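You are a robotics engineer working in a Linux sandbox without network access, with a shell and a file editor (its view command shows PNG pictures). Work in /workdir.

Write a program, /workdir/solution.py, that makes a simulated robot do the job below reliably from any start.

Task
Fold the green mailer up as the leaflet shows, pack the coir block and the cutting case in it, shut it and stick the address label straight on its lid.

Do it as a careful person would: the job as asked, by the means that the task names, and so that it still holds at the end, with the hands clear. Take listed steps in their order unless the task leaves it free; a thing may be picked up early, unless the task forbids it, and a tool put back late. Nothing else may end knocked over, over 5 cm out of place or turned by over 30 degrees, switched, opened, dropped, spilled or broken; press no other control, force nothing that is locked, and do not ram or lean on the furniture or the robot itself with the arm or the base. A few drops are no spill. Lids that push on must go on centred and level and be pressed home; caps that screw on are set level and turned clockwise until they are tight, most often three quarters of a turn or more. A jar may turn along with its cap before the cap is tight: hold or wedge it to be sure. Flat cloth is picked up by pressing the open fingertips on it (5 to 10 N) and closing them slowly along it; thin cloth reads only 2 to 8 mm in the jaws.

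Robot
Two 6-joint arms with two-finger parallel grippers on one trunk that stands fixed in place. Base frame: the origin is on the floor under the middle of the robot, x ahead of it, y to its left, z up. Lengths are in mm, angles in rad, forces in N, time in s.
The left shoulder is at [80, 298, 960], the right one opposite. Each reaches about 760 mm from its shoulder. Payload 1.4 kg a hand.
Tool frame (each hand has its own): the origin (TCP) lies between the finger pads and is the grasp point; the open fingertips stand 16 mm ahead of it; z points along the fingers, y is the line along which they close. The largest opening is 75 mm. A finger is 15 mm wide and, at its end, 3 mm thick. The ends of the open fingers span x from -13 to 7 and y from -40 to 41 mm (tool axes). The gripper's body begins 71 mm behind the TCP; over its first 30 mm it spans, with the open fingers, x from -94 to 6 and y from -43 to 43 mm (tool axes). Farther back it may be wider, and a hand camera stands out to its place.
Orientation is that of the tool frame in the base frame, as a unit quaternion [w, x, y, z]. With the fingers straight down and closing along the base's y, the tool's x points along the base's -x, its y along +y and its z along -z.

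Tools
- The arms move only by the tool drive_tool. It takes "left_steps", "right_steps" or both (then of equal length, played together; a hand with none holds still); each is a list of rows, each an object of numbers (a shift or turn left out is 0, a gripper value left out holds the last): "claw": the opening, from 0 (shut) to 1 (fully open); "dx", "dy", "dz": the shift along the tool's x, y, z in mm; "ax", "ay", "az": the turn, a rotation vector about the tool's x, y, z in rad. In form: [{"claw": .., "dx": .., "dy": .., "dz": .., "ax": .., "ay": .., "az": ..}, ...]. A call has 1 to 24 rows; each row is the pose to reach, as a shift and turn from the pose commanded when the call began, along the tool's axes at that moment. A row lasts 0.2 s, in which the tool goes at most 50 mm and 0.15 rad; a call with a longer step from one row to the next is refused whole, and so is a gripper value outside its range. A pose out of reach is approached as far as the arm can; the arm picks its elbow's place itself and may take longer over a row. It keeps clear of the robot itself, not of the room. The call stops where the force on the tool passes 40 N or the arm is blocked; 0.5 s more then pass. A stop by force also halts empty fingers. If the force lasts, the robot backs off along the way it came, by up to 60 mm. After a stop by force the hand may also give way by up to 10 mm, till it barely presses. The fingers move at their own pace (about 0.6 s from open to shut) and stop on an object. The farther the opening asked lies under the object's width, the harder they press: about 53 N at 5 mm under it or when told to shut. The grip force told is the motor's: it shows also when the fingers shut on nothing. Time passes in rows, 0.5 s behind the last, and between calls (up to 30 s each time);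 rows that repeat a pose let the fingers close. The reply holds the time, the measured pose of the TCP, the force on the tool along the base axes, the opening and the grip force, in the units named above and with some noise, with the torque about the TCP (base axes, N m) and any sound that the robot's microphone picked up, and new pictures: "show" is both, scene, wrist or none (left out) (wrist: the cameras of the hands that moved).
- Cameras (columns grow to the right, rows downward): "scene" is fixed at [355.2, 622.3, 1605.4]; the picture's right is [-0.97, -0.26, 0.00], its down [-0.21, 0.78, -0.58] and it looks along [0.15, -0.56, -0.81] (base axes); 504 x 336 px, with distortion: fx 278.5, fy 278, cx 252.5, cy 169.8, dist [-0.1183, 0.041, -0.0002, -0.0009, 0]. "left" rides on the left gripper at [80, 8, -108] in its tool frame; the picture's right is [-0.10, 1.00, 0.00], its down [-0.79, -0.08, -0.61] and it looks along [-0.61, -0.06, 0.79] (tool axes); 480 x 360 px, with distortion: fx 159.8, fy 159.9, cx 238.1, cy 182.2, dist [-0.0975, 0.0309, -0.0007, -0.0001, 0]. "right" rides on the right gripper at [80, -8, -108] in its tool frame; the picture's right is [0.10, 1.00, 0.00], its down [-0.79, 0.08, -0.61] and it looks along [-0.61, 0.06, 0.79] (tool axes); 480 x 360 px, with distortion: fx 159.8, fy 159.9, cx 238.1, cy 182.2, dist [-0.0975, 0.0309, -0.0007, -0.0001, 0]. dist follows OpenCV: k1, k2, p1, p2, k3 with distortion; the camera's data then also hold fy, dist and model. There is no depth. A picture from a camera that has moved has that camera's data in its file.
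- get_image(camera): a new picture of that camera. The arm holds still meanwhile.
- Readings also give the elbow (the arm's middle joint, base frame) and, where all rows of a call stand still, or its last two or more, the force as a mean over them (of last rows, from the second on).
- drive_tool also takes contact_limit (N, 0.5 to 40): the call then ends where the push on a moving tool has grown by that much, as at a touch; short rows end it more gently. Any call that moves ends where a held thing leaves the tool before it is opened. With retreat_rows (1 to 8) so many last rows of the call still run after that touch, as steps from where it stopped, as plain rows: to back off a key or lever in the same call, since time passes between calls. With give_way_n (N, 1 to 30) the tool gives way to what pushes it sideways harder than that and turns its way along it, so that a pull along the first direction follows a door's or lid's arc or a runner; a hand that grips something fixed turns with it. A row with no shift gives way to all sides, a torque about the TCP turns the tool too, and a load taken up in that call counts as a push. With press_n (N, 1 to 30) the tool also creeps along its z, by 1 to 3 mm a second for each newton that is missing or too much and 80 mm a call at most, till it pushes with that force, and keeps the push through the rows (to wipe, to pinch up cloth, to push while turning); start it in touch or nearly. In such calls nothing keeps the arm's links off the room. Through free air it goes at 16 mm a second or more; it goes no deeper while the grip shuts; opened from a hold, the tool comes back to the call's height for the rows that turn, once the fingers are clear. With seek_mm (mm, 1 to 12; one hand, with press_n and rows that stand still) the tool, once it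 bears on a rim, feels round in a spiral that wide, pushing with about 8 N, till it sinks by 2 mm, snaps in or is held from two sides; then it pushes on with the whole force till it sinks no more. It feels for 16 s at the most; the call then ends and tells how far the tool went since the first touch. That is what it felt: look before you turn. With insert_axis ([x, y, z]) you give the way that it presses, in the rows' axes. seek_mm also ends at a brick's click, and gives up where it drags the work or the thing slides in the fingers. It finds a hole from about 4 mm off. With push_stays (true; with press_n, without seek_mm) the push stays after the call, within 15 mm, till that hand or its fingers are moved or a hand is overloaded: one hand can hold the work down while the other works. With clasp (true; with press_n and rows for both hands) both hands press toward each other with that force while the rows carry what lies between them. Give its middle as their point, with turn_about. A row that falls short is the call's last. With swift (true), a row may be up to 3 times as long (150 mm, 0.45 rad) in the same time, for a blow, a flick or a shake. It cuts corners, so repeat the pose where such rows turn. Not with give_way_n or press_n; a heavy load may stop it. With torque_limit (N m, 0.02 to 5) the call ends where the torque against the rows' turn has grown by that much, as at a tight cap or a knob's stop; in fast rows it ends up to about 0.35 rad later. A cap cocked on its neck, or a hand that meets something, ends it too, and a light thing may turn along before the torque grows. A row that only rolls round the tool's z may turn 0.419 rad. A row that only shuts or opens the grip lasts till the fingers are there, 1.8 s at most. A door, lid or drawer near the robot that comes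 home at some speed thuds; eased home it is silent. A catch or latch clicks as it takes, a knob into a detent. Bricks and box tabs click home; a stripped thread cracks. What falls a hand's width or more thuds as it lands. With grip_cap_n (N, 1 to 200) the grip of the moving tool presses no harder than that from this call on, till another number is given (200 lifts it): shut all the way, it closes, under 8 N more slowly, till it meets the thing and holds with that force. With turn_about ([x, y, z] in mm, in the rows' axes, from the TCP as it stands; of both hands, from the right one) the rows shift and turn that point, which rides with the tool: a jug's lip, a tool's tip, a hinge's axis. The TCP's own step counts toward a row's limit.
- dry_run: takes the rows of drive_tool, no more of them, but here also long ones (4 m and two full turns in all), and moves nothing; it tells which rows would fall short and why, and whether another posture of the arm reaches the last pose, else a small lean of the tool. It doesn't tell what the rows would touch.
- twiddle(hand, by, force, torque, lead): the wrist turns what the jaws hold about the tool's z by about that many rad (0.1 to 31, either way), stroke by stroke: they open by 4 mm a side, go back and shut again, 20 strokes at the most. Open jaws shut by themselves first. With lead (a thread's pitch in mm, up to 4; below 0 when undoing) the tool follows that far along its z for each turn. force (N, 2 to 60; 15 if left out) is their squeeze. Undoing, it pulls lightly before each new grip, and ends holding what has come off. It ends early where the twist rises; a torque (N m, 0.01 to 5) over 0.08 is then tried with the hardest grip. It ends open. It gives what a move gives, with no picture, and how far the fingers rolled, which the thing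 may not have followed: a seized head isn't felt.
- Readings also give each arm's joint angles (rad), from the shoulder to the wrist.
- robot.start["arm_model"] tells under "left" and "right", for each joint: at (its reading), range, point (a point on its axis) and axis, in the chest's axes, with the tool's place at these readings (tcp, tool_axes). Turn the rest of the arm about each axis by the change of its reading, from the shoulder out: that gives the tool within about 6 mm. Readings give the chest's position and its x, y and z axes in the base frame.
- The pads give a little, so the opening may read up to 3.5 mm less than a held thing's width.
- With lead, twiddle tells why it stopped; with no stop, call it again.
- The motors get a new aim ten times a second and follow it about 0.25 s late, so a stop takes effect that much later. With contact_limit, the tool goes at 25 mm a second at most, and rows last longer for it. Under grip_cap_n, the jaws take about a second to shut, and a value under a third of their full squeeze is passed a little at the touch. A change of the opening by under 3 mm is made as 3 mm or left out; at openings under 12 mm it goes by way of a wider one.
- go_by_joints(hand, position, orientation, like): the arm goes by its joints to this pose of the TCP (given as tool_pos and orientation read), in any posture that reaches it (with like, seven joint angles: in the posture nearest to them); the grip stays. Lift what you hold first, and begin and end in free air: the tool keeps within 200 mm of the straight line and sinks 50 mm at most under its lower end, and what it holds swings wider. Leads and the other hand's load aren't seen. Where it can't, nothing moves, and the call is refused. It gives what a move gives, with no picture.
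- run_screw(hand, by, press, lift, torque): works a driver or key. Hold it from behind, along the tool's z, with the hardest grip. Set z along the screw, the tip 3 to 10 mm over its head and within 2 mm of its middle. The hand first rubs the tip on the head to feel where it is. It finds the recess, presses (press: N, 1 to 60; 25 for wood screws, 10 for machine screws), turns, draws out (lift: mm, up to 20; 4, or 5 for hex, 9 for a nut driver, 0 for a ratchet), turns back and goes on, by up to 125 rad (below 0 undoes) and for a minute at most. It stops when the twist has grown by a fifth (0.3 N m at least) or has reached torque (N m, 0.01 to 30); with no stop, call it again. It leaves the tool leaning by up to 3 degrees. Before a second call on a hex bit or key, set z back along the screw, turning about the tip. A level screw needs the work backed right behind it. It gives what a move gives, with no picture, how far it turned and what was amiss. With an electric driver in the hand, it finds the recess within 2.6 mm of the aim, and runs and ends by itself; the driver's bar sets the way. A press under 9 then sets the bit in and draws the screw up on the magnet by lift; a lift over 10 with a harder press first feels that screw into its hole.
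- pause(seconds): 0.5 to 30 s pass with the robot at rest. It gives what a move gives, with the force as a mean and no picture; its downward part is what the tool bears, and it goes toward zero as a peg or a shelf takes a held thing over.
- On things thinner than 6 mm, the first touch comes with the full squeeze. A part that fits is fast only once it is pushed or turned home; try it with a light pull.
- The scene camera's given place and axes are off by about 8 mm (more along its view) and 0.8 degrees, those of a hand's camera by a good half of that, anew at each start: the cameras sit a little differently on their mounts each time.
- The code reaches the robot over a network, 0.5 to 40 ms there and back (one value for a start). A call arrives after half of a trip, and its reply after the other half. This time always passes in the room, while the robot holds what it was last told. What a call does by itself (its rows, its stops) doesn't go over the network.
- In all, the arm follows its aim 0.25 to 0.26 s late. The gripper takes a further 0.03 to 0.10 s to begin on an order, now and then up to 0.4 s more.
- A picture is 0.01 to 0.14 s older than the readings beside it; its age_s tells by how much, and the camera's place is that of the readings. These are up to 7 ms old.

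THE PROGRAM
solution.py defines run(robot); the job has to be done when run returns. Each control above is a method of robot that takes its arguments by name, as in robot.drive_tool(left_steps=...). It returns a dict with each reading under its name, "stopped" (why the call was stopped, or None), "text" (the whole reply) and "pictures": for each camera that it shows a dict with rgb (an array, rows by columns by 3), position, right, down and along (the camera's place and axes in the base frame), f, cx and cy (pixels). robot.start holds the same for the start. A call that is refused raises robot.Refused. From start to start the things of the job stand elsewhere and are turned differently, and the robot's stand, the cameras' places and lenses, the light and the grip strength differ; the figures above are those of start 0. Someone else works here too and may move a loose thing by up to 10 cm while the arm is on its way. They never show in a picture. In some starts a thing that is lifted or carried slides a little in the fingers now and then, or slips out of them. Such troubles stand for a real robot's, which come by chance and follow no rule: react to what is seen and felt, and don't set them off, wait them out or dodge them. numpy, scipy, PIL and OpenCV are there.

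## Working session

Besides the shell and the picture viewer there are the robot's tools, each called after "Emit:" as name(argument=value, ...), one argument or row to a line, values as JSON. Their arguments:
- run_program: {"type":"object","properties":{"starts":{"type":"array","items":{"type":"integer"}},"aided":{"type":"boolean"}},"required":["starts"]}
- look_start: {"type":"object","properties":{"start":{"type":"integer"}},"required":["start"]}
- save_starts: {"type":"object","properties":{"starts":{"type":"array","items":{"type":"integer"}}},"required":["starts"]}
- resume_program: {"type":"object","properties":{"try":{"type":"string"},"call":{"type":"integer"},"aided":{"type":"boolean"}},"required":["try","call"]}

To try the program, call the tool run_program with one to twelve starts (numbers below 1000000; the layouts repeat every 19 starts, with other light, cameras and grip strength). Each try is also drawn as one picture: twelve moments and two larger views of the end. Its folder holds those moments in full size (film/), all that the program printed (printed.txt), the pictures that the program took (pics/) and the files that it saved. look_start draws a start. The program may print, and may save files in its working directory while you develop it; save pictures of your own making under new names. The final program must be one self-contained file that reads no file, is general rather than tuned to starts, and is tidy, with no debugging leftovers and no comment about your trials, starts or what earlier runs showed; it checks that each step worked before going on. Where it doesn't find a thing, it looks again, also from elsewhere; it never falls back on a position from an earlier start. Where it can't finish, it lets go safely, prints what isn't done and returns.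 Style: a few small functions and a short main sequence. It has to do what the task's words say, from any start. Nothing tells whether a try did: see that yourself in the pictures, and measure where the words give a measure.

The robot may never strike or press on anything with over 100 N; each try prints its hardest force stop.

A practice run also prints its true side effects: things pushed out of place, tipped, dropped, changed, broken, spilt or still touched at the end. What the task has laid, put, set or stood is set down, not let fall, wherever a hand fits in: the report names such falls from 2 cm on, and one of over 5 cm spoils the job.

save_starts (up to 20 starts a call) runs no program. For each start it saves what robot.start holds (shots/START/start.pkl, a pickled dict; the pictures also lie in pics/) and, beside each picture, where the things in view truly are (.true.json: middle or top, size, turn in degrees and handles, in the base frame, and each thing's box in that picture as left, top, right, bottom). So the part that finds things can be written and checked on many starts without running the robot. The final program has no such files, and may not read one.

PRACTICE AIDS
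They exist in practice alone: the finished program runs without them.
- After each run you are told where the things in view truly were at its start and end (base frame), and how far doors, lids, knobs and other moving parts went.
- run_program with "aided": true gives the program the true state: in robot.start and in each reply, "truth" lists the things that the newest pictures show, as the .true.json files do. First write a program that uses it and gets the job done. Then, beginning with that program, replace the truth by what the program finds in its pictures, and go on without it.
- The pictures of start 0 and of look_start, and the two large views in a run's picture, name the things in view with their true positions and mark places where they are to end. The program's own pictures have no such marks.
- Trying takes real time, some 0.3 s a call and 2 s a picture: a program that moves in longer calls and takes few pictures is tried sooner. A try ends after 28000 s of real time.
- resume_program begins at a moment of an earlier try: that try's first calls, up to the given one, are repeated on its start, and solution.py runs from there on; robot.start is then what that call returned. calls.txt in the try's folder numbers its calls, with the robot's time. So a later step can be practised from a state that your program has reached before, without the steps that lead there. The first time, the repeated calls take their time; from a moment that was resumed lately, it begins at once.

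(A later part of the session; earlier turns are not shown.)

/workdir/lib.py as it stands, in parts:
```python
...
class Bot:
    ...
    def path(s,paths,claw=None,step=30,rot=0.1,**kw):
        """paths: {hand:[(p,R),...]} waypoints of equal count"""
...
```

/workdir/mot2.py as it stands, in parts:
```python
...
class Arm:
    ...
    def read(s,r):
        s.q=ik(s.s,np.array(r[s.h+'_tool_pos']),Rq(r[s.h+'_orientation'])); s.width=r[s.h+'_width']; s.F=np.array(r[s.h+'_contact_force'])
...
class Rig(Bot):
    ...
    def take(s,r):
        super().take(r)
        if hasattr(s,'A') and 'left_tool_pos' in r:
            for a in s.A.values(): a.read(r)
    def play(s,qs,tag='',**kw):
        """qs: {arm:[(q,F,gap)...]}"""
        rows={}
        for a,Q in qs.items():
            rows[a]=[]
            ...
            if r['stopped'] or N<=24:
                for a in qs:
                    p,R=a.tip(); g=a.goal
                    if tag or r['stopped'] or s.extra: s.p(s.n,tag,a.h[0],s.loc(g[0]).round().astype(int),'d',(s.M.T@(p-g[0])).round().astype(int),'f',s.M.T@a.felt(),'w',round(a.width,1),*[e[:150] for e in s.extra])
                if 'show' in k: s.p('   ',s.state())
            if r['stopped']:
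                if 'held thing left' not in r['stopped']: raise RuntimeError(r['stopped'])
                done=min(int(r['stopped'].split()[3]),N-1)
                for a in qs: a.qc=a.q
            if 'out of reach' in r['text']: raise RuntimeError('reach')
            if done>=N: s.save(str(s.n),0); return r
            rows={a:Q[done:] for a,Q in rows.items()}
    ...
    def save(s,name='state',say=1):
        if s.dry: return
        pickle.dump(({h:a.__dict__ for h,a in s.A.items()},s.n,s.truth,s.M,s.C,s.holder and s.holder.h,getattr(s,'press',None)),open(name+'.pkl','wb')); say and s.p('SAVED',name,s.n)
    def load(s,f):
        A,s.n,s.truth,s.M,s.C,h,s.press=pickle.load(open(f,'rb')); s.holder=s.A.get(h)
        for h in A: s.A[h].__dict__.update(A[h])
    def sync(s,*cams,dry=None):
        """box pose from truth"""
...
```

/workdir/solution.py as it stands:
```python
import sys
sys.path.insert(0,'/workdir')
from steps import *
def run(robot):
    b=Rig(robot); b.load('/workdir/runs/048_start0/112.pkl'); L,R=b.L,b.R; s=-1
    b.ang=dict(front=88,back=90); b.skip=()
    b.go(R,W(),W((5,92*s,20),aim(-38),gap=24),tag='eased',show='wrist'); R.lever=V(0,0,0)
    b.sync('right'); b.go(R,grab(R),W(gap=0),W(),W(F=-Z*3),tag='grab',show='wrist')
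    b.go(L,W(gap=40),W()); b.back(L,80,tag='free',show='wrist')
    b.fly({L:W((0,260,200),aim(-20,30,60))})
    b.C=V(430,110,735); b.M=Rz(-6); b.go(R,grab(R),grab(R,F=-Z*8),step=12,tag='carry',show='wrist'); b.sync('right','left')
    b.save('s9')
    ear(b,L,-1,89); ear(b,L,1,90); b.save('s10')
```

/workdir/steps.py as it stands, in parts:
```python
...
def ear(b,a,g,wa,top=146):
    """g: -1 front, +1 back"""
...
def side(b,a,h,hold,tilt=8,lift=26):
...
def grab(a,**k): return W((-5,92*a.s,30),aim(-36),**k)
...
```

```bash
cd /workdir && ./ll
```

```text
/workdir/runs/049_start0
113 eased r [5 -92 20] d [-2 1 -5] f [-0.5 -0.4 1.8] w 24.4
 Rfront ear:89 Router:90 Rinner:98 Rwall top:82 front:88 back:90 | box [415 140 737] 25.0 tilt 0
114 pic right Rfront ear:89 Router:90 Rinner:98 Rwall top:82 front:88 back:90 | box [415 140 737] 25.0 tilt 0
sync [415. 139.7 735. ] 24.8
115 grab r [-5 -92 30] d [-1 0 -4] f [-0.7 -0.2 -1.4] w 8.6
 Rfront ear:90 Rinner:98 Router:90 Rwall top:82 front:88 back:90 | box [415 140 737] 25.0 tilt 0
117 free l [50 114 227] d [6 -7 26] f [1.1 -2.6 -8.5] w 39.6
 Rfront ear:90 Rinner:98 Router:90 Rwall top:82 front:88 back:90 Lfront ear:-8 | box [415 140 737] 25.0 tilt 0
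119 carry r [-5 -92 30] d [-3 0 -5] f [-0.6 -0.4 -6.2] w 8.6
 Rfront ear:90 Rinner:98 Router:90 Rwall top:82 front:88 back:90 Lfront ear:-8 | box [433 108 737] -6.0 tilt 1
120 pic right Rfront ear:90 Rinner:98 Router:90 Rwall top:82 front:88 back:90 Lfront ear:-8 | box [433 108 737] -6.0 tilt 1
121 pic left Rfront ear:90 Router:90 Rwall top:82 front:88 back:90 Lfront ear:-8 | box [433 108 737] -6.0 tilt 1
sync [432.9 107.6 735. ] -5.8
SAVED s9 121
123 ear l [-69 129 15] d [37 -12 24] f [-15.3 14.4 3.7] w 0.0
 Rfront ear:90 Rinner:98 Router:90 Lfront ear:-8 Rwall top:82 front:88 | box [433 107 737] -6.0 tilt 0
124 e50 l [-26 121 16] d [38 -16 32] f [-5. 5.6 -1.5] w 0.0
 Rfront ear:90 Rinner:98 Router:90 Rwall top:82 Rback ear:90 Lfront ear:-8 | box [433 107 737] -6.0 tilt 0
125 e90 l [-14 97 16] d [32 -19 36] f [-1.5 1.4 -4.5] w 0.0
 Rfront ear:90 Rinner:98 Router:90 Rwall top:82 Rback ear:90 Lfront ear:-8 | box [433 107 737] -6.0 tilt 0
126 etop l [-26 64 16] d [27 -18 32] f [-0.8 -0.9 -6.4] w 0.0
 Rfront ear:90 Rinner:98 Router:90 Rwall top:82 back:90 front:88 Lfront ear:-8 | box [432 107 737] -6.0 tilt 0
128 eoff l [-21 138 86] d [26 -11 28] f [-2.6 1.9 -4.5] w 0.0
 Rfront ear:90 Rinner:98 Router:90 Rwall top:82 front:88 Lfront ear:-8 back:90 | box [432 107 737] -6.0 tilt 0
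130 ear l [69 129 16] d [36 -18 41] f [-6.4 6.7 -2.7] w 0.0
 Rfront ear:90 Router:90 Rwall top:82 front:88 back:90 | box [432 107 737] -6.0 tilt 0
131 e50 l [26 121 16] d [35 -16 36] f [-6.7 5.4 -2.5] w 0.0
 Rfront ear:90 Rinner:98 Router:90 Rwall top:82 Lback ear:8 Rback ear:90 front:88 | box [431 107 737] -6.0 tilt 0
132 e90 l [14 97 15] d [46 0 39] f [-3.2 -1. -4.7] w 0.0
 Rfront ear:90 Rinner:98 Router:90 Rwall top:82 Lback ear:7 Rback ear:90 front:88 | box [431 104 737] -7.0 tilt 0
133 etop l [26 64 16] d [48 15 38] f [2. -6.7 -7. ] w 0.0
 Rfront ear:90 Router:90 Rwall top:83 Lback ear:4 Llid wing:-9 front:88 Lfront ear:-8 back:90 | box [438 90 736] -10.0 tilt 0
135 eoff l [21 138 86] d [23 -13 30] f [-2.2 2.9 -3.8] w 0.0
 Rfront ear:90 Rinner:98 Router:90 Llid wing:-5 Rwall top:82 Rback ear:90 front:88 back:90 | box [425 115 740] -6.0 tilt 2
SAVED s10 135
```

```bash
cd /workdir && python3 - <<'E'
s=open('mot2.py').read()
s=s.replace("""                for a in qs: a.qc=a.q
""","""                for a in s.A.values():
                    if a not in qs: rows[a]=[(a.qc,a.gap)]*N
                    a.qc=a.q
                qs=rows
""")
open('mot2.py','w').write(s)
E
sed -i "s#    b.ang=dict(front=88,back=90); b.skip=()#    b.ang=dict(front=88,back=90); b.skip=(); L.qc=pickle.load(open('/workdir/runs/046_start0/105.pkl','rb'))[0]['left']['q']#" solution.py; sed -n 48,76p mot2.py
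```

```text
        while True:
            fine={a:[] for a in qs}; prev={a:a.qc for a in qs}
            for i in range(len(next(iter(rows.values())))):
                n=1
                for a in qs:
                    (p0,R0),(p1,R1)=fk(a.s,prev[a])[:2],fk(a.s,rows[a][i][0])[:2]
                    n=max(n,int(max(norm(p1-p0)/46,norm(lg(R0.T@R1))/0.14))+1)
                for a in qs:
                    q,c=rows[a][i]; fine[a]+=[(prev[a]+(q-prev[a])*(j+1)/n,c) for j in range(n)]; prev[a]=q
            rows=fine; N=len(next(iter(rows.values()))); k=dict(kw); done=24
            if N>24: k.pop('show',None)
            for a in qs:
                p0,R0=fk(a.s,a.qc)[:2]; k[a.h+'_steps']=[]
                for qc,gap in rows[a][:24]:
                    p,R=fk(a.s,qc)[:2]; a.qc=qc
                    k[a.h+'_steps'].append(dict(zip(('dx','dy','dz','ax','ay','az','claw'),map(float,np.r_[R0.T@(p-p0),lg(R0.T@R),gap/75]))))
            r=s.call('drive_tool',**k)
            if r['stopped'] or N<=24:
                for a in qs:
                    p,R=a.tip(); g=a.goal
                    if tag or r['stopped'] or s.extra: s.p(s.n,tag,a.h[0],s.loc(g[0]).round().astype(int),'d',(s.M.T@(p-g[0])).round().astype(int),'f',s.M.T@a.felt(),'w',round(a.width,1),*[e[:150] for e in s.extra])
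                if 'show' in k: s.p('   ',s.state())
            if r['stopped']:
                if 'held thing left' not in r['stopped']: raise RuntimeError(r['stopped'])
                done=min(int(r['stopped'].split()[3]),N-1)
                for a in s.A.values():
                    if a not in qs: rows[a]=[(a.qc,a.gap)]*N
                    a.qc=a.q
                qs=rows
```

Emit:
resume_program(
  try="048_start0",
  call=112,
  aided=true,
)

```text
start 0: the program crashed; ended at 232 s after 0 calls; force stops 0; side effects: swap box flap is still touched; swap box right side is still touched; swap box right inner is still touched; swap box right roll is still touched; picture: runs/050_start0/film.png
truly, at the start (base frame, mm): green mailer middle [463.0, 121.0, 736.0], turned -82.0 degrees; coir block middle [461.0, 426.0, 743.0], turned -86.0 degrees; green mailer inside top [467.0, 121.0, 738.0], turned -82.0 degrees; cutting case middle [566.0, 416.0, 743.0], turned 76.0 degrees; address label middle [530.0, -239.0, 810.0], turned -115.0 degrees; green mailer right front ear middle [399.0, -3.0, 736.0], turned to -0.0 degrees (shut 90.0, open 0.0); green mailer front wall middle [383.0, 110.0, 736.0], turned to 0.0 degrees (shut 90.0, open 0.0); green mailer right outer wall middle [480.0, -3.0, 736.0], turned to -0.0 degrees (shut 90.0, open 0.0); green mailer left front ear middle [369.0, 224.0, 736.0], turned to -0.0 degrees (shut 90.0, open 0.0); green mailer right wall top middle [484.0, -36.0, 736.0], turned to -0.0 degrees (shut 90.0, open 0.0); green mailer right inner wall middle [488.0, -68.0, 736.0], turned to -0.0 degrees (shut 90.0, open 0.0); green mailer left wall top middle [442.0, 278.0, 736.0], turned to -0.0 degrees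 (shut 90.0, open 0.0); green mailer left inner wall middle [438.0, 310.0, 736.0], turned to -0.0 degrees (shut 90.0, open 0.0); green mailer left outer wall middle [446.0, 245.0, 736.0], turned to -0.0 degrees (shut 90.0, open 0.0); green mailer right back ear middle [557.0, 18.0, 736.0], turned to 0.0 degrees (shut 90.0, open 0.0); green mailer left back ear middle [527.0, 245.0, 736.0], turned to 0.0 degrees (shut 90.0, open 0.0)
truly, at the end (base frame, mm): green mailer middle [416.0, 140.0, 737.0], turned -65.0 degrees; coir block middle [461.0, 426.0, 743.0], turned -86.0 degrees; green mailer inside top [420.0, 142.0, 738.0], turned -65.0 degrees; cutting case middle [566.0, 416.0, 743.0], turned 76.0 degrees; address label middle [530.0, -239.0, 810.0], turned -115.0 degrees; green mailer right outer wall middle [457.0, 53.0, 766.0], turned to 89.8 degrees (shut 90.0, open 0.0); green mailer right inner wall middle [454.0, 60.0, 768.0], turned to 98.2 degrees (shut 90.0, open 0.0); green mailer right front ear middle [429.0, 44.0, 765.0], turned to 89.5 degrees (shut 90.0, open 0.0); green mailer tuck flap middle [461.0, 161.0, 921.0], turned to -1.0 degrees (shut 90.0, open 0.0); green mailer left lid wing middle [417.0, 258.0, 846.0], turned to 1.2 degrees (shut 90.0, open 0.0); green mailer right lid wing middle [507.0, 66.0, 846.0], turned to 0.4 degrees (shut 90.0, open 0.0); green mailer lid middle [462.0, 162.0, 846.0], turned to 1.6 degrees (shut 90.0, open 0.0); green mailer back wall middle [463.0, 162.0, 766.0], turned to 89.8 degrees (shut 90.0, open 0.0); green mailer front wall middle [369.0, 118.0, 766.0], turned to 88.4 degrees (shut 90.0, open 0.0); green mailer left back ear middle [415.0, 267.0, 765.0], turned to -1.1 degrees (shut 90.0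, open 0.0); green mailer left front ear middle [318.0, 221.0, 764.0], turned to -8.1 degrees (shut 90.0, open 0.0)
truly, parts that move: green mailer right front ear turns from 90 (shut) to 0 (open) degrees: -0 at the start, -0 to 89.5 on the way, 89.5 at the end; green mailer front wall turns from 90 (shut) to 0 (open) degrees: 0 at the start, 0 to 88.4 on the way, 88.4 at the end; green mailer right outer wall turns from 90 (shut) to 0 (open) degrees: -0 at the start, -0 to 89.8 on the way, 89.8 at the end; green mailer left front ear turns from 90 (shut) to 0 (open) degrees: -0 at the start, -8.1 to -0 on the way, -8.1 at the end; green mailer right wall top turns from 90 (shut) to 0 (open) degrees: -0 at the start, -0 to -0 on the way, -0 at the end; green mailer right inner wall turns from 90 (shut) to 0 (open) degrees: -0 at the start, -0 to 98.2 on the way, 98.2 at the end; green mailer left wall top turns from 90 (shut) to 0 (open) degrees: -0 at the start, -0 to -0 on the way, -0 at the end; green mailer left inner wall turns from 90 (shut) to 0 (open) degrees: -0 at the start, -0 to -0 on the way, -0 at the end
Traceback (most recent call last):
  File "solution.py", line 6, in run
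    b.ang=dict(front=88,back=90); b.skip=(); L.qc=pickle.load(open('/workdir/runs/046_start0/105.pkl','rb'))[0]['left']['q']
                                                              ~~~~^^^^^^^^^^^^^^^^^^^^^^^^^^^^^^^^^^^^^^^^^
FileNotFoundError: [Errno 2] No such file or directory: '/workdir/runs/046_start0/105.pkl'
```

```bash
cd /workdir && ./ll
```

```text
/workdir/runs/050_start0
```

```bash
cd /workdir && ls runs/046_start0/*.pkl | tr '\n' ' '; sed -i 's#046_start0/105.pkl#046_start0/106.pkl#' solution.py; ./dry.py | head -2
```

```text
runs/046_start0/100.pkl runs/046_start0/101.pkl runs/046_start0/102.pkl runs/046_start0/103.pkl runs/046_start0/104.pkl runs/046_start0/106.pkl runs/046_start0/107.pkl runs/046_start0/108.pkl runs/046_start0/109.pkl runs/046_start0/110.pkl runs/046_start0/111.pkl runs/046_start0/112.pkl runs/046_start0/94.pkl runs/046_start0/95.pkl runs/046_start0/96.pkl runs/046_start0/97.pkl runs/046_start0/99.pkl runs/046_start0/s8.pkl eased    gap   93 | r [  5 -92  20] low 10 mar 70(j3) near 4 plate/front
grab     gap   88 | r [ -5 -92  30] low 62 mar 74(j1) near 13 fin+/flap
```

Emit:
resume_program(
  try="048_start0",
  call=112,
  aided=true,
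)

```text
start 0: the program ran to its end; ended at 278 s after 23 calls; force stops 0; side effects: swap box right side is still touched; swap box right inner is still touched; picture: runs/051_start0/film.png
truly, at the start (base frame, mm): green mailer middle [463.0, 121.0, 736.0], turned -82.0 degrees; coir block middle [461.0, 426.0, 743.0], turned -86.0 degrees; green mailer inside top [467.0, 121.0, 738.0], turned -82.0 degrees; cutting case middle [566.0, 416.0, 743.0], turned 76.0 degrees; address label middle [530.0, -239.0, 810.0], turned -115.0 degrees; green mailer right front ear middle [399.0, -3.0, 736.0], turned to -0.0 degrees (shut 90.0, open 0.0); green mailer front wall middle [383.0, 110.0, 736.0], turned to 0.0 degrees (shut 90.0, open 0.0); green mailer right outer wall middle [480.0, -3.0, 736.0], turned to -0.0 degrees (shut 90.0, open 0.0); green mailer left front ear middle [369.0, 224.0, 736.0], turned to -0.0 degrees (shut 90.0, open 0.0); green mailer right wall top middle [484.0, -36.0, 736.0], turned to -0.0 degrees (shut 90.0, open 0.0); green mailer right inner wall middle [488.0, -68.0, 736.0], turned to -0.0 degrees (shut 90.0, open 0.0); green mailer left wall top middle [442.0, 278.0, 736.0], turned to -0.0 degrees (shut 90.0, open 0.0); green mailer left inner wall middle [438.0, 310.0, 736.0], turned to -0.0 degrees (shut 90.0, open 0.0); green mailer left outer wall middle [446.0, 245.0, 736.0], turned to -0.0 degrees (shut 90.0, open 0.0); green mailer right back ear middle [557.0, 18.0, 736.0], turned to 0.0 degrees (shut 90.0, open 0.0); green mailer left back ear middle [527.0, 245.0, 736.0], turned to 0.0 degrees (shut 90.0, open 0.0)
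truly, at the end (base frame, mm): green mailer middle [430.0, 105.0, 736.0], turned -96.0 degrees; coir block middle [461.0, 426.0, 743.0], turned -86.0 degrees; green mailer inside top [434.0, 105.0, 738.0], turned -96.0 degrees; cutting case middle [566.0, 416.0, 743.0], turned 76.0 degrees; address label middle [530.0, -239.0, 810.0], turned -115.0 degrees; green mailer right front ear middle [390.0, 16.0, 765.0], turned to 89.8 degrees (shut 90.0, open 0.0); green mailer right inner wall middle [420.0, 16.0, 768.0], turned to 98.5 degrees (shut 90.0, open 0.0); green mailer right outer wall middle [419.0, 10.0, 766.0], turned to 90.3 degrees (shut 90.0, open 0.0); green mailer right wall top middle [420.0, 14.0, 796.0], turned to 81.9 degrees (shut 90.0, open 0.0); green mailer right back ear middle [449.0, 10.0, 765.0], turned to 89.8 degrees (shut 90.0, open 0.0); green mailer left lid wing middle [492.0, 205.0, 846.0], turned to 1.2 degrees (shut 90.0, open 0.0); green mailer left back ear middle [470.0, 197.0, 765.0], turned to 81.1 degrees (shut 90.0, open 0.0); green mailer left front ear middle [411.0, 208.0, 765.0], turned to 69.6 degrees (shut 90.0, open 0.0); green mailer left wall top middle [448.0, 262.0, 737.0], turned to -0.1 degrees (shut 90.0, open 0.0); green mailer left outer wall middle [444.0, 230.0, 737.0], turned to 0.2 degrees (shut 90.0, open 0.0); green mailer right lid wing middle [469.0, -6.0, 846.0], turned to 0.4 degrees (shut 90.0, open 0.0)
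truly, parts that move: green mailer right front ear turns from 90 (shut) to 0 (open) degrees: -0 at the start, -0 to 89.8 on the way, 89.8 at the end; green mailer front wall turns from 90 (shut) to 0 (open) degrees: 0 at the start, 0 to 88.5 on the way, 88.5 at the end; green mailer right outer wall turns from 90 (shut) to 0 (open) degrees: -0 at the start, -0 to 90.3 on the way, 90.3 at the end; green mailer left front ear turns from 90 (shut) to 0 (open) degrees: -0 at the start, -8.1 to 151.1 on the way, 69.6 at the end; green mailer right wall top turns from 90 (shut) to 0 (open) degrees: -0 at the start, -0 to 82 on the way, 81.9 at the end; green mailer right inner wall turns from 90 (shut) to 0 (open) degrees: -0 at the start, -0 to 98.5 on the way, 98.5 at the end; green mailer left wall top turns from 90 (shut) to 0 (open) degrees: -0 at the start, -0.1 to -0 on the way, -0.1 at the end; green mailer left inner wall turns from 90 (shut) to 0 (open) degrees: -0 at the start, -0.3 to -0 on the way, -0.3 at the end
```

```bash
cd /workdir && ./ll
```

```text
/workdir/runs/051_start0
113 eased r [5 -92 20] d [-2 1 -5] f [-0.8 -0.4 1.8] w 24.4
 Rfront ear:89 Router:90 Rinner:98 Rwall top:82 front:88 back:90 | box [415 140 737] 25.0 tilt 0
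114 pic right Rfront ear:89 Router:90 Rinner:98 Rwall top:82 front:88 back:90 | box [415 140 737] 25.0 tilt 0
sync [415.5 140. 735. ] 24.8
115 grab r [-5 -92 30] d [-1 0 -4] f [-0.5 -0.1 -1.7] w 8.6
 Rfront ear:90 Rinner:98 Router:90 Rwall top:82 front:88 back:90 | box [415 140 737] 25.0 tilt 0
117 free l [49 114 227] d [-1 1 -1] f [-0. -1. 0.3] w 39.6
 Rfront ear:90 Rinner:98 Router:90 Rwall top:82 front:88 back:90 | box [415 140 737] 25.0 tilt 0
119 carry r [-5 -92 30] d [-3 0 -5] f [-0.6 -0.5 -6.4] w 8.6
 Rinner:98 Rfront ear:90 Router:90 Rwall top:82 front:88 back:90 Lfront ear:-8 | box [431 108 737] -6.0 tilt 0
120 pic right Rinner:98 Rfront ear:90 Router:90 Rwall top:82 front:88 back:90 Lfront ear:-8 | box [431 108 737] -6.0 tilt 0
121 pic left Rfront ear:90 Router:90 Rwall top:82 front:88 back:90 Lfront ear:-8 | box [431 108 737] -6.0 tilt 0
sync [431.4 108.1 735. ] -5.8
SAVED s9 121
123 ear l [-69 129 15] d [-3 2 -4] f [-0.3 -0.3 0.5] w 0.0
 Rfront ear:90 Rinner:98 Router:90 Rwall top:82 Lfront ear:-8 front:88 back:90 | box [431 108 737] -6.0 tilt 0
124 e50 l [-26 121 16] d [-2 2 -3] f [1.4 -1.6 -0.2] w 0.0
 Rfront ear:90 Rinner:98 Router:90 Lfront ear:40 Rwall top:82 Rback ear:90 | box [433 107 737] -7.0 tilt 0
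125 e90 l [-14 97 16] d [-4 4 -3] f [1.3 -2.9 -0.6] w 0.0
 Rfront ear:90 Rinner:98 Lfront ear:84 Router:90 Rwall top:82 Rback ear:90 | box [432 106 737] -7.0 tilt 0
126 etop l [-26 64 16] d [-4 3 -3] f [-0.7 -1. 0.4] w 0.0
 Lfront ear:151 Rfront ear:90 Rinner:98 Router:90 Rwall top:82 Rback ear:90 front:88 | box [432 106 737] -7.0 tilt 0
128 eoff l [-21 138 86] d [-3 1 -3] f [0.3 -0.3 0.6] w 0.0
 Rfront ear:90 Rinner:98 Router:90 Rwall top:82 Rback ear:90 Lfront ear:87 front:88 | box [432 106 737] -7.0 tilt 0
130 ear l [69 129 15] d [0 5 -3] f [-0.4 -0.7 0.1] w 0.0
 Rfront ear:90 Router:90 Rwall top:82 front:88 Lfront ear:87 back:90 | box [431 105 736] -7.0 tilt 0
131 e50 l [26 121 15] d [-5 1 -4] f [-0.3 -1.2 0.6] w 0.0
 Rfront ear:90 Router:90 Rwall top:82 Lback ear:54 Lfront ear:87 front:88 | box [430 105 736] -6.0 tilt 0
132 e90 l [13 97 16] d [-2 1 -2] f [0.4 -1.7 0.1] w 0.0
 Rfront ear:90 Rinner:98 Router:90 Rwall top:82 Lback ear:88 Lfront ear:87 Rback ear:90 | box [430 105 736] -6.0 tilt 0
133 etop l [26 64 16] d [0 2 -1] f [0.9 -0.9 0.4] w 0.0
 Rfront ear:90 Rinner:98 Lback ear:141 Router:90 Rwall top:82 Lfront ear:87 back:90 | box [430 105 736] -6.0 tilt 0
135 eoff l [21 138 86] d [-1 3 -3] f [1.1 -0.9 0.1] w 0.0
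 Rfront ear:90 Rinner:98 Router:90 Rwall top:82 Rback ear:90 Lback ear:81 Lfront ear:70 | box [430 105 736] -6.0 tilt 0
SAVED s10 135
```

```bash
cd /workdir && cat > solution.py <<'E'
import sys
sys.path.insert(0,'/workdir')
from steps import *
def run(robot):
    b=Rig(robot); b.load('/workdir/runs/051_start0/135.pkl'); L,R=b.L,b.R
    b.ang=dict(front=88,back=90); b.skip=()
    b.sync('left')
    side(b,L,R,grab(R),tilt=8,lift=8); b.save('s11')
E
./dry.py
```

```text
         gap  127 | l [ -5 250  60] low 71 mar 31(j4)
lift     gap  208 | r [ -5 -96  39] low 62 mar 60(j4) near 14 fin-/front
under    gap  199 | l [ -5 200  10] low 21 mar 31(j4)
press    gap  182 | r [ -5 -92  30] low 62 mar 61(j4) near 13 fin+/flap
s90      gap  101 | l [ -5 103 108] low 23 mar 34(j4)
s150     gap   64 | l [-5 58 86] low 133 mar 49(j2) near 6 fin-/flap
s195     gap   71 | l [-5 85 54] low 101 mar 48(j2) near 5 fin-/flap
s240     gap   79 | l [-5 87 26] low 73 mar 46(j2) near 6 plate/Lwing
s250     gap   96 | l [-5 90 20] low 67 mar 45(j2) near 5 fin+/Lwing
lean     gap   97 | l [20 92 16] low 35 mar 35(j2) near 4 plate/Lwing
g10      gap   98 | l [20 92  7] low 26 mar 40(j2) near 4 plate/Lwing
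click    gap   98 | l [20 92  7] low 18 mar 37(j2) near 9 plate/front
eased    gap   98 | l [10 92 25] low 18 mar 37(j2) near 2 plate/Lwing
```

Emit:
resume_program(
  try="051_start0",
  call=135,
  aided=true,
)

```text
start 0: the program ran to its end; ended at 305 s after 15 calls; force stops 0; side effects: swap box right side is still touched; swap box right inner is still touched; picture: runs/052_start0/film.png
truly, at the start (base frame, mm): green mailer middle [463.0, 121.0, 736.0], turned -82.0 degrees; coir block middle [461.0, 426.0, 743.0], turned -86.0 degrees; green mailer inside top [467.0, 121.0, 738.0], turned -82.0 degrees; cutting case middle [566.0, 416.0, 743.0], turned 76.0 degrees; address label middle [530.0, -239.0, 810.0], turned -115.0 degrees; green mailer right front ear middle [399.0, -3.0, 736.0], turned to -0.0 degrees (shut 90.0, open 0.0); green mailer front wall middle [383.0, 110.0, 736.0], turned to 0.0 degrees (shut 90.0, open 0.0); green mailer right outer wall middle [480.0, -3.0, 736.0], turned to -0.0 degrees (shut 90.0, open 0.0); green mailer left front ear middle [369.0, 224.0, 736.0], turned to -0.0 degrees (shut 90.0, open 0.0); green mailer right wall top middle [484.0, -36.0, 736.0], turned to -0.0 degrees (shut 90.0, open 0.0); green mailer right inner wall middle [488.0, -68.0, 736.0], turned to -0.0 degrees (shut 90.0, open 0.0); green mailer left wall top middle [442.0, 278.0, 736.0], turned to -0.0 degrees (shut 90.0, open 0.0); green mailer left inner wall middle [438.0, 310.0, 736.0], turned to -0.0 degrees (shut 90.0, open 0.0); green mailer left outer wall middle [446.0, 245.0, 736.0], turned to -0.0 degrees (shut 90.0, open 0.0); green mailer right back ear middle [557.0, 18.0, 736.0], turned to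 0.0 degrees (shut 90.0, open 0.0); green mailer left back ear middle [527.0, 245.0, 736.0], turned to 0.0 degrees (shut 90.0, open 0.0)
truly, at the end (base frame, mm): green mailer middle [434.0, 98.0, 736.0], turned -98.0 degrees; coir block middle [461.0, 426.0, 743.0], turned -86.0 degrees; cutting case middle [566.0, 416.0, 743.0], turned 76.0 degrees; address label middle [530.0, -239.0, 810.0], turned -115.0 degrees; green mailer right inner wall middle [422.0, 9.0, 768.0], turned to 98.3 degrees (shut 90.0, open 0.0); green mailer right front ear middle [391.0, 10.0, 766.0], turned to 89.9 degrees (shut 90.0, open 0.0); green mailer right outer wall middle [421.0, 3.0, 766.0], turned to 90.4 degrees (shut 90.0, open 0.0); green mailer left front ear middle [416.0, 196.0, 766.0], turned to 82.9 degrees (shut 90.0, open 0.0); green mailer right wall top middle [421.0, 6.0, 796.0], turned to 82.2 degrees (shut 90.0, open 0.0); green mailer left back ear middle [475.0, 189.0, 765.0], turned to 81.1 degrees (shut 90.0, open 0.0); green mailer left outer wall middle [450.0, 222.0, 738.0], turned to 2.8 degrees (shut 90.0, open 0.0); green mailer left wall top middle [454.0, 254.0, 741.0], turned to 23.2 degrees (shut 90.0, open 0.0); green mailer left inner wall middle [458.0, 283.0, 755.0], turned to -1.0 degrees (shut 90.0, open 0.0); green mailer left lid wing middle [498.0, 196.0, 846.0], turned to 1.2 degrees (shut 90.0, open 0.0); green mailer right lid wing middle [470.0, -14.0, 846.0], turned to 0.4 degrees (shut 90.0, open 0.0); green mailer front wall middle [381.0, 105.0, 766.0], turned to 87.1 degrees (shut 90.0, open 0.0)
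truly, parts that move: green mailer right front ear turns from 90 (shut) to 0 (open) degrees: -0 at the start, -0 to 89.9 on the way, 89.9 at the end; green mailer front wall turns from 90 (shut) to 0 (open) degrees: 0 at the start, 0 to 88.7 on the way, 87.1 at the end; green mailer right outer wall turns from 90 (shut) to 0 (open) degrees: -0 at the start, -0 to 90.4 on the way, 90.4 at the end; green mailer left front ear turns from 90 (shut) to 0 (open) degrees: -0 at the start, -8.1 to 151.1 on the way, 82.9 at the end; green mailer right wall top turns from 90 (shut) to 0 (open) degrees: -0 at the start, -0 to 82.2 on the way, 82.2 at the end; green mailer right inner wall turns from 90 (shut) to 0 (open) degrees: -0 at the start, -0 to 98.7 on the way, 98.3 at the end; green mailer left wall top turns from 90 (shut) to 0 (open) degrees: -0 at the start, -0.1 to 23.3 on the way, 23.2 at the end; green mailer left inner wall turns from 90 (shut) to 0 (open) degrees: -0 at the start, -1 to 3.4 on the way, -1 at the end
```

```bash
cd /workdir && ./ll | sed 's/R[a-z ]*:[0-9]* //g'
```

```text
/workdir/runs/052_start0
136 pic left Lback ear:81 Lfront ear:70 front:89 | box [430 105 736] -6.0 tilt 0
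sync [430. 105.1 735. ] -6.3
138 lift r [-5 -96 39] d [-1 -3 -5] f [-1. -0.5 2.2] w 8.6
 front:89 back:90 | box [429 100 754] -6.0 tilt 7
139 under l [-5 200 10] d [-3 2 -2] f [0.6 -0.9 -0.2] w 0.0
 front:89 back:90 Lfront ear:70 Lback ear:81 | box [429 100 754] -6.0 tilt 7
140 press r [-5 -92 30] d [-3 -5 -5] f [-0.3 0. -6.7] w 8.6
141 pic left Linner:3 Lwall top:4 Louter:8 front:89 back:90 Lfront ear:70 Lback ear:81 | box [432 98 736] -7.0 tilt 0
sync [432.2 98. 735. ] -6.9
142 s90 l [-5 103 108] d [-3 -6 1] f [0. -0.5 0.1] w 0.0
 Lfront ear:72 front:87 Lback ear:81 back:90 Louter:3 | box [433 98 736] -8.0 tilt 0
143 s150 l [-5 58 86] d [-14 -4 -13] f [-0.5 0.1 1.9] w 0.0
 Lfront ear:72 front:87 Lback ear:81 back:90 Louter:3 | box [433 98 736] -8.0 tilt 0
144 s195 l [-5 85 54] d [-19 4 -15] f [-0.3 0.1 1.9] w 66.7
 Lfront ear:72 Lback ear:81 Louter:3 Lwall top:23 front:87 | box [433 98 736] -8.0 tilt 0
145 s240 l [-5 87 26] d [-12 4 -10] f [-0.6 -0.1 2.4] w 33.7
 Lfront ear:76 Louter:3 Lback ear:81 Lwall top:23 front:87 | box [433 98 736] -8.0 tilt 0
146 s250 l [-5 90 20] d [-3 3 -4] f [-1. -0.2 2.6] w 23.8
 Lfront ear:80 Louter:3 Lback ear:81 Lwall top:23 front:87 | box [433 98 736] -8.0 tilt 0
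147 lean l [20 92 16] d [-3 2 -4] f [-1.7 -0.1 2.6] w 13.9
 Lback ear:82 Lfront ear:82 Louter:3 Lwall top:23 front:87 | box [433 98 736] -7.0 tilt 0
148 g10 l [20 92 7] d [-2 2 0] f [1.5 -0.5 -1.6] w 10.6
 Lback ear:83 Lfront ear:83 Lwall top:23 front:87 | box [433 98 736] -8.0 tilt 0
149 click l [20 92 7] d [-3 2 -2] f [-1. -0.6 -11.1] w 10.6
 Lback ear:83 Lfront ear:83 Lwall top:23 front:87 back:90 | box [434 98 736] -8.0 tilt 0
150 eased l [10 92 25] d [-1 3 -2] f [-1. -0.2 1.8] w 16.2
 Lfront ear:83 Lback ear:81 Louter:3 Lwall top:23 front:87 | box [434 98 736] -8.0 tilt 0
SAVED s11 150
```

```bash
cd /workdir; cat > solution.py <<'E'
import sys
sys.path.insert(0,'/workdir')
from steps import *
def run(robot):
    b=Rig(robot); b.load('/workdir/runs/051_start0/s9.pkl'); L,R=b.L,b.R
    b.ang=dict(front=88,back=90); b.skip=()
    ear(b,L,1,90,top=154); ear(b,L,-1,89,top=150); b.save('s10')
    b.sync('left')
    side(b,L,R,grab(R),tilt=8,lift=8); b.save('s11')
E
./dry.py | grep -i -E "etop|error"
```

```text
etop     gap   41 | l [30 60 16] low 22 mar 32(j5) near -1 plate/Lwing
etop     gap   50 | l [-28  62  16] low 28 mar 45(j5) near 5 fin+/front
```

Emit:
resume_program(
  try="051_start0",
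  call=121,
  aided=true,
)

```text
start 0: the program ran to its end; ended at 309 s after 30 calls; force stops 0; side effects: swap box right side is still touched; swap box right inner is still touched; picture: runs/053_start0/film.png
truly, at the start (base frame, mm): green mailer middle [463.0, 121.0, 736.0], turned -82.0 degrees; coir block middle [461.0, 426.0, 743.0], turned -86.0 degrees; green mailer inside top [467.0, 121.0, 738.0], turned -82.0 degrees; cutting case middle [566.0, 416.0, 743.0], turned 76.0 degrees; address label middle [530.0, -239.0, 810.0], turned -115.0 degrees; green mailer right front ear middle [399.0, -3.0, 736.0], turned to -0.0 degrees (shut 90.0, open 0.0); green mailer front wall middle [383.0, 110.0, 736.0], turned to 0.0 degrees (shut 90.0, open 0.0); green mailer right outer wall middle [480.0, -3.0, 736.0], turned to -0.0 degrees (shut 90.0, open 0.0); green mailer left front ear middle [369.0, 224.0, 736.0], turned to -0.0 degrees (shut 90.0, open 0.0); green mailer right wall top middle [484.0, -36.0, 736.0], turned to -0.0 degrees (shut 90.0, open 0.0); green mailer right inner wall middle [488.0, -68.0, 736.0], turned to -0.0 degrees (shut 90.0, open 0.0); green mailer left wall top middle [442.0, 278.0, 736.0], turned to -0.0 degrees (shut 90.0, open 0.0); green mailer left inner wall middle [438.0, 310.0, 736.0], turned to -0.0 degrees (shut 90.0, open 0.0); green mailer left outer wall middle [446.0, 245.0, 736.0], turned to -0.0 degrees (shut 90.0, open 0.0); green mailer right back ear middle [557.0, 18.0, 736.0], turned to 0.0 degrees (shut 90.0, open 0.0); green mailer left back ear middle [527.0, 245.0, 736.0], turned to 0.0 degrees (shut 90.0, open 0.0)
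truly, at the end (base frame, mm): green mailer middle [437.0, 98.0, 736.0], turned -99.0 degrees; coir block middle [461.0, 426.0, 743.0], turned -86.0 degrees; cutting case middle [566.0, 416.0, 743.0], turned 76.0 degrees; address label middle [530.0, -239.0, 810.0], turned -115.0 degrees; green mailer left outer wall middle [452.0, 193.0, 766.0], turned to 89.6 degrees (shut 90.0, open 0.0); green mailer left inner wall middle [451.0, 186.0, 768.0], turned to 101.7 degrees (shut 90.0, open 0.0); green mailer right inner wall middle [423.0, 10.0, 768.0], turned to 98.8 degrees (shut 90.0, open 0.0); green mailer right front ear middle [392.0, 11.0, 766.0], turned to 89.6 degrees (shut 90.0, open 0.0); green mailer right outer wall middle [422.0, 3.0, 766.0], turned to 90.1 degrees (shut 90.0, open 0.0); green mailer left front ear middle [421.0, 194.0, 766.0], turned to 89.4 degrees (shut 90.0, open 0.0); green mailer left wall top middle [452.0, 189.0, 796.0], turned to 77.5 degrees (shut 90.0, open 0.0); green mailer right wall top middle [423.0, 7.0, 796.0], turned to 81.7 degrees (shut 90.0, open 0.0); green mailer left lid wing middle [504.0, 194.0, 846.0], turned to 1.2 degrees (shut 90.0, open 0.0); green mailer right lid wing middle [471.0, -15.0, 846.0], turned to 0.4 degrees (shut 90.0, open 0.0); green mailer front wall middle [385.0, 106.0, 766.0], turned to 86.9 degrees (shut 90.0, open 0.0); green mailer back wall middle [488.0, 90.0, 766.0], turned to 89.8 degrees (shut 90.0, open 0.0)
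truly, parts that move: green mailer right front ear turns from 90 (shut) to 0 (open) degrees: -0 at the start, -0 to 89.7 on the way, 89.6 at the end; green mailer front wall turns from 90 (shut) to 0 (open) degrees: 0 at the start, 0 to 88.6 on the way, 86.9 at the end; green mailer right outer wall turns from 90 (shut) to 0 (open) degrees: -0 at the start, -0 to 90.2 on the way, 90.1 at the end; green mailer left front ear turns from 90 (shut) to 0 (open) degrees: -0 at the start, -8.1 to 153.5 on the way, 89.4 at the end; green mailer right wall top turns from 90 (shut) to 0 (open) degrees: -0 at the start, -0 to 81.9 on the way, 81.7 at the end; green mailer right inner wall turns from 90 (shut) to 0 (open) degrees: -0 at the start, -0 to 98.8 on the way, 98.8 at the end; green mailer left wall top turns from 90 (shut) to 0 (open) degrees: -0 at the start, -0.1 to 95.2 on the way, 77.5 at the end; green mailer left inner wall turns from 90 (shut) to 0 (open) degrees: -0 at the start, -0.3 to 108 on the way, 101.7 at the end
```

```bash
cd /workdir && ./ll | sed 's/R[a-z ]*:[0-9]* //g'
```

```text
/workdir/runs/053_start0
123 ear l [69 129 15] d [0 6 -2] f [1.1 -1.6 -0.3] w 0.0
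 front:88 back:90 Lfront ear:-8 | box [431 107 737] -6.0 tilt 0
124 e50 l [26 121 15] d [-5 2 -4] f [-0.4 -1.5 0.5] w 0.0
 Lback ear:56 Lfront ear:-8 | box [430 107 736] -6.0 tilt 0
125 e90 l [13 97 16] d [-2 2 -1] f [1.1 -2.3 -0.4] w 0.0
 Lback ear:89 Lfront ear:-8 | box [430 107 736] -6.0 tilt 0
126 etop l [30 60 16] d [0 2 -1] f [1.1 -0.6 -0. ] w 0.0
 Lback ear:151 back:90 Lfront ear:-8 | box [430 107 737] -6.0 tilt 0
128 eoff l [21 138 86] d [-2 2 -3] f [0.3 -0.5 0.5] w 0.0
 Lback ear:88 Lfront ear:-8 front:88 | box [430 107 736] -6.0 tilt 0
130 ear l [-69 129 15] d [-3 1 -4] f [0.4 -0.4 0.4] w 0.0
 Lfront ear:-8 front:88 back:90 Lback ear:88 | box [430 107 736] -6.0 tilt 0
131 e50 l [-26 121 16] d [-3 3 -2] f [1.8 -1.9 -0.4] w 0.0
 Lfront ear:42 Lback ear:88 front:88 | box [431 106 736] -6.0 tilt 0
132 e90 l [-14 97 16] d [-3 3 -3] f [0.4 -2. 0.4] w 0.0
 Lfront ear:86 Lback ear:88 front:88 | box [431 106 736] -6.0 tilt 0
133 etop l [-28 62 16] d [-4 3 -3] f [-0.4 -1.1 0.2] w 0.0
 Lfront ear:153 Lback ear:88 front:88 | box [431 106 736] -6.0 tilt 0
135 eoff l [-21 138 86] d [0 2 0] f [0.7 -1. -0.3] w 0.0
 Lfront ear:89 front:88 | box [430 106 736] -6.0 tilt 0
SAVED s10 135
136 pic left Lfront ear:89 front:88 | box [430 106 736] -6.0 tilt 0
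sync [430.3 106.1 735. ] -6.3
138 lift r [-5 -96 39] d [-2 -2 -5] f [-0.6 -0.1 1.9] w 8.6
 front:88 back:90 | box [429 102 754] -6.0 tilt 7
139 under l [-5 200 10] d [-3 2 -2] f [0.8 -1. -0.3] w 0.0
 front:88 back:90 Lfront ear:89 Lback ear:88 | box [429 102 755] -6.0 tilt 7
140 press r [-5 -92 30] d [-3 -5 -6] f [-0.6 -0.3 -6.2] w 8.6
141 pic left Linner:4 Lwall top:4 Louter:8 front:88 back:90 Lfront ear:89 Lback ear:88 | box [433 99 737] -7.0 tilt 0
sync [433.2 99.4 735. ] -6.9
142 s90 l [-5 103 108] d [-1 -2 0] f [-0.1 -1.1 0.2] w 0.0
 Linner:6 Lwall top:7 Louter:83 Lfront ear:89 front:88 | box [435 98 737] -8.0 tilt 0
143 s150 l [-5 58 86] d [-4 -2 -6] f [-0.7 -0.9 -0.2] w 0.0
 Linner:13 Lwall top:57 Lfront ear:90 Louter:90 Lback ear:90 front:88 | box [435 98 736] -8.0 tilt 0
144 s195 l [-5 85 54] d [-7 -1 -6] f [-0.4 0.3 -1.2] w 66.7
 Lwall top:79 Linner:40 Lfront ear:89 Louter:83 Lback ear:89 front:88 | box [435 98 736] -8.0 tilt 0
145 s240 l [-5 87 26] d [-6 -2 -7] f [-1.2 0.9 1.8] w 34.0
 Lfront ear:89 Linner:59 Louter:89 Lwall top:95 Lback ear:89 front:88 | box [435 99 736] -8.0 tilt 0
146 s250 l [-5 90 20] d [-5 -4 -1] f [1.4 1.3 -1.7] w 24.8 stopped in row 1 (left hand): the held thing left the tool; the commanded pose is now the measured one
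 Lfront ear:89 Linner:83 Louter:89 Lwall top:79 Lback ear:89 front:88 | box [436 100 737] -8.0 tilt 0
147 s250 l [-5 90 20] d [-4 -2 -2] f [0.5 1. -0.2] w 23.8
147 s250 r [-8 -86 30] d [-3 -5 -6] f [-0.6 -0.2 -6.2] w 8.6
 Lfront ear:89 Linner:82 Louter:89 Lwall top:83 Lback ear:89 front:89 | box [435 99 737] -8.0 tilt 0
148 lean l [20 92 16] d [-13 0 -7] f [3.2 -0.3 -2.1] w 11.9
 Louter:90 Linner:108 Lfront ear:90 Lback ear:90 Lwall top:70 front:87 | box [437 98 736] -9.0 tilt 0
149 g10 l [20 92 7] d [-8 0 -1] f [5.8 -0.8 -6.5] w 10.2
 Louter:90 Linner:103 Lfront ear:90 Lback ear:90 Lwall top:76 front:87 | box [437 98 736] -9.0 tilt 0
150 click l [20 92 7] d [-9 -1 -3] f [2.9 -0.6 -16.3] w 10.2
 Louter:90 Linner:102 Lfront ear:90 Lback ear:90 Lwall top:78 front:87 back:90 | box [437 98 736] -9.0 tilt 0
151 eased l [10 92 25] d [-1 2 0] f [0.6 -0.6 -0.7] w 16.2
 Louter:90 Linner:102 Lfront ear:89 Lwall top:78 Lback ear:90 front:87 | box [437 98 736] -9.0 tilt 0
SAVED s11 151
```

```bash
cd /workdir && ls runs/053_start0/pics | tail -12 | tr '\n' ' '; ./sheet.py last left 3 0.85 $(ls runs/053_start0/pics/*left.png | tail -6 | head -1 | xargs basename | cut -c1-3 | sed 's/^0*//')
```

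```text
196_left.json 196_left.png 196_right.json 196_right.png 197_left.json 197_left.png 198_left.json 198_left.png 199_left.json 199_left.png 200_left.json 200_left.png /workdir/runs/053_start0 6
```

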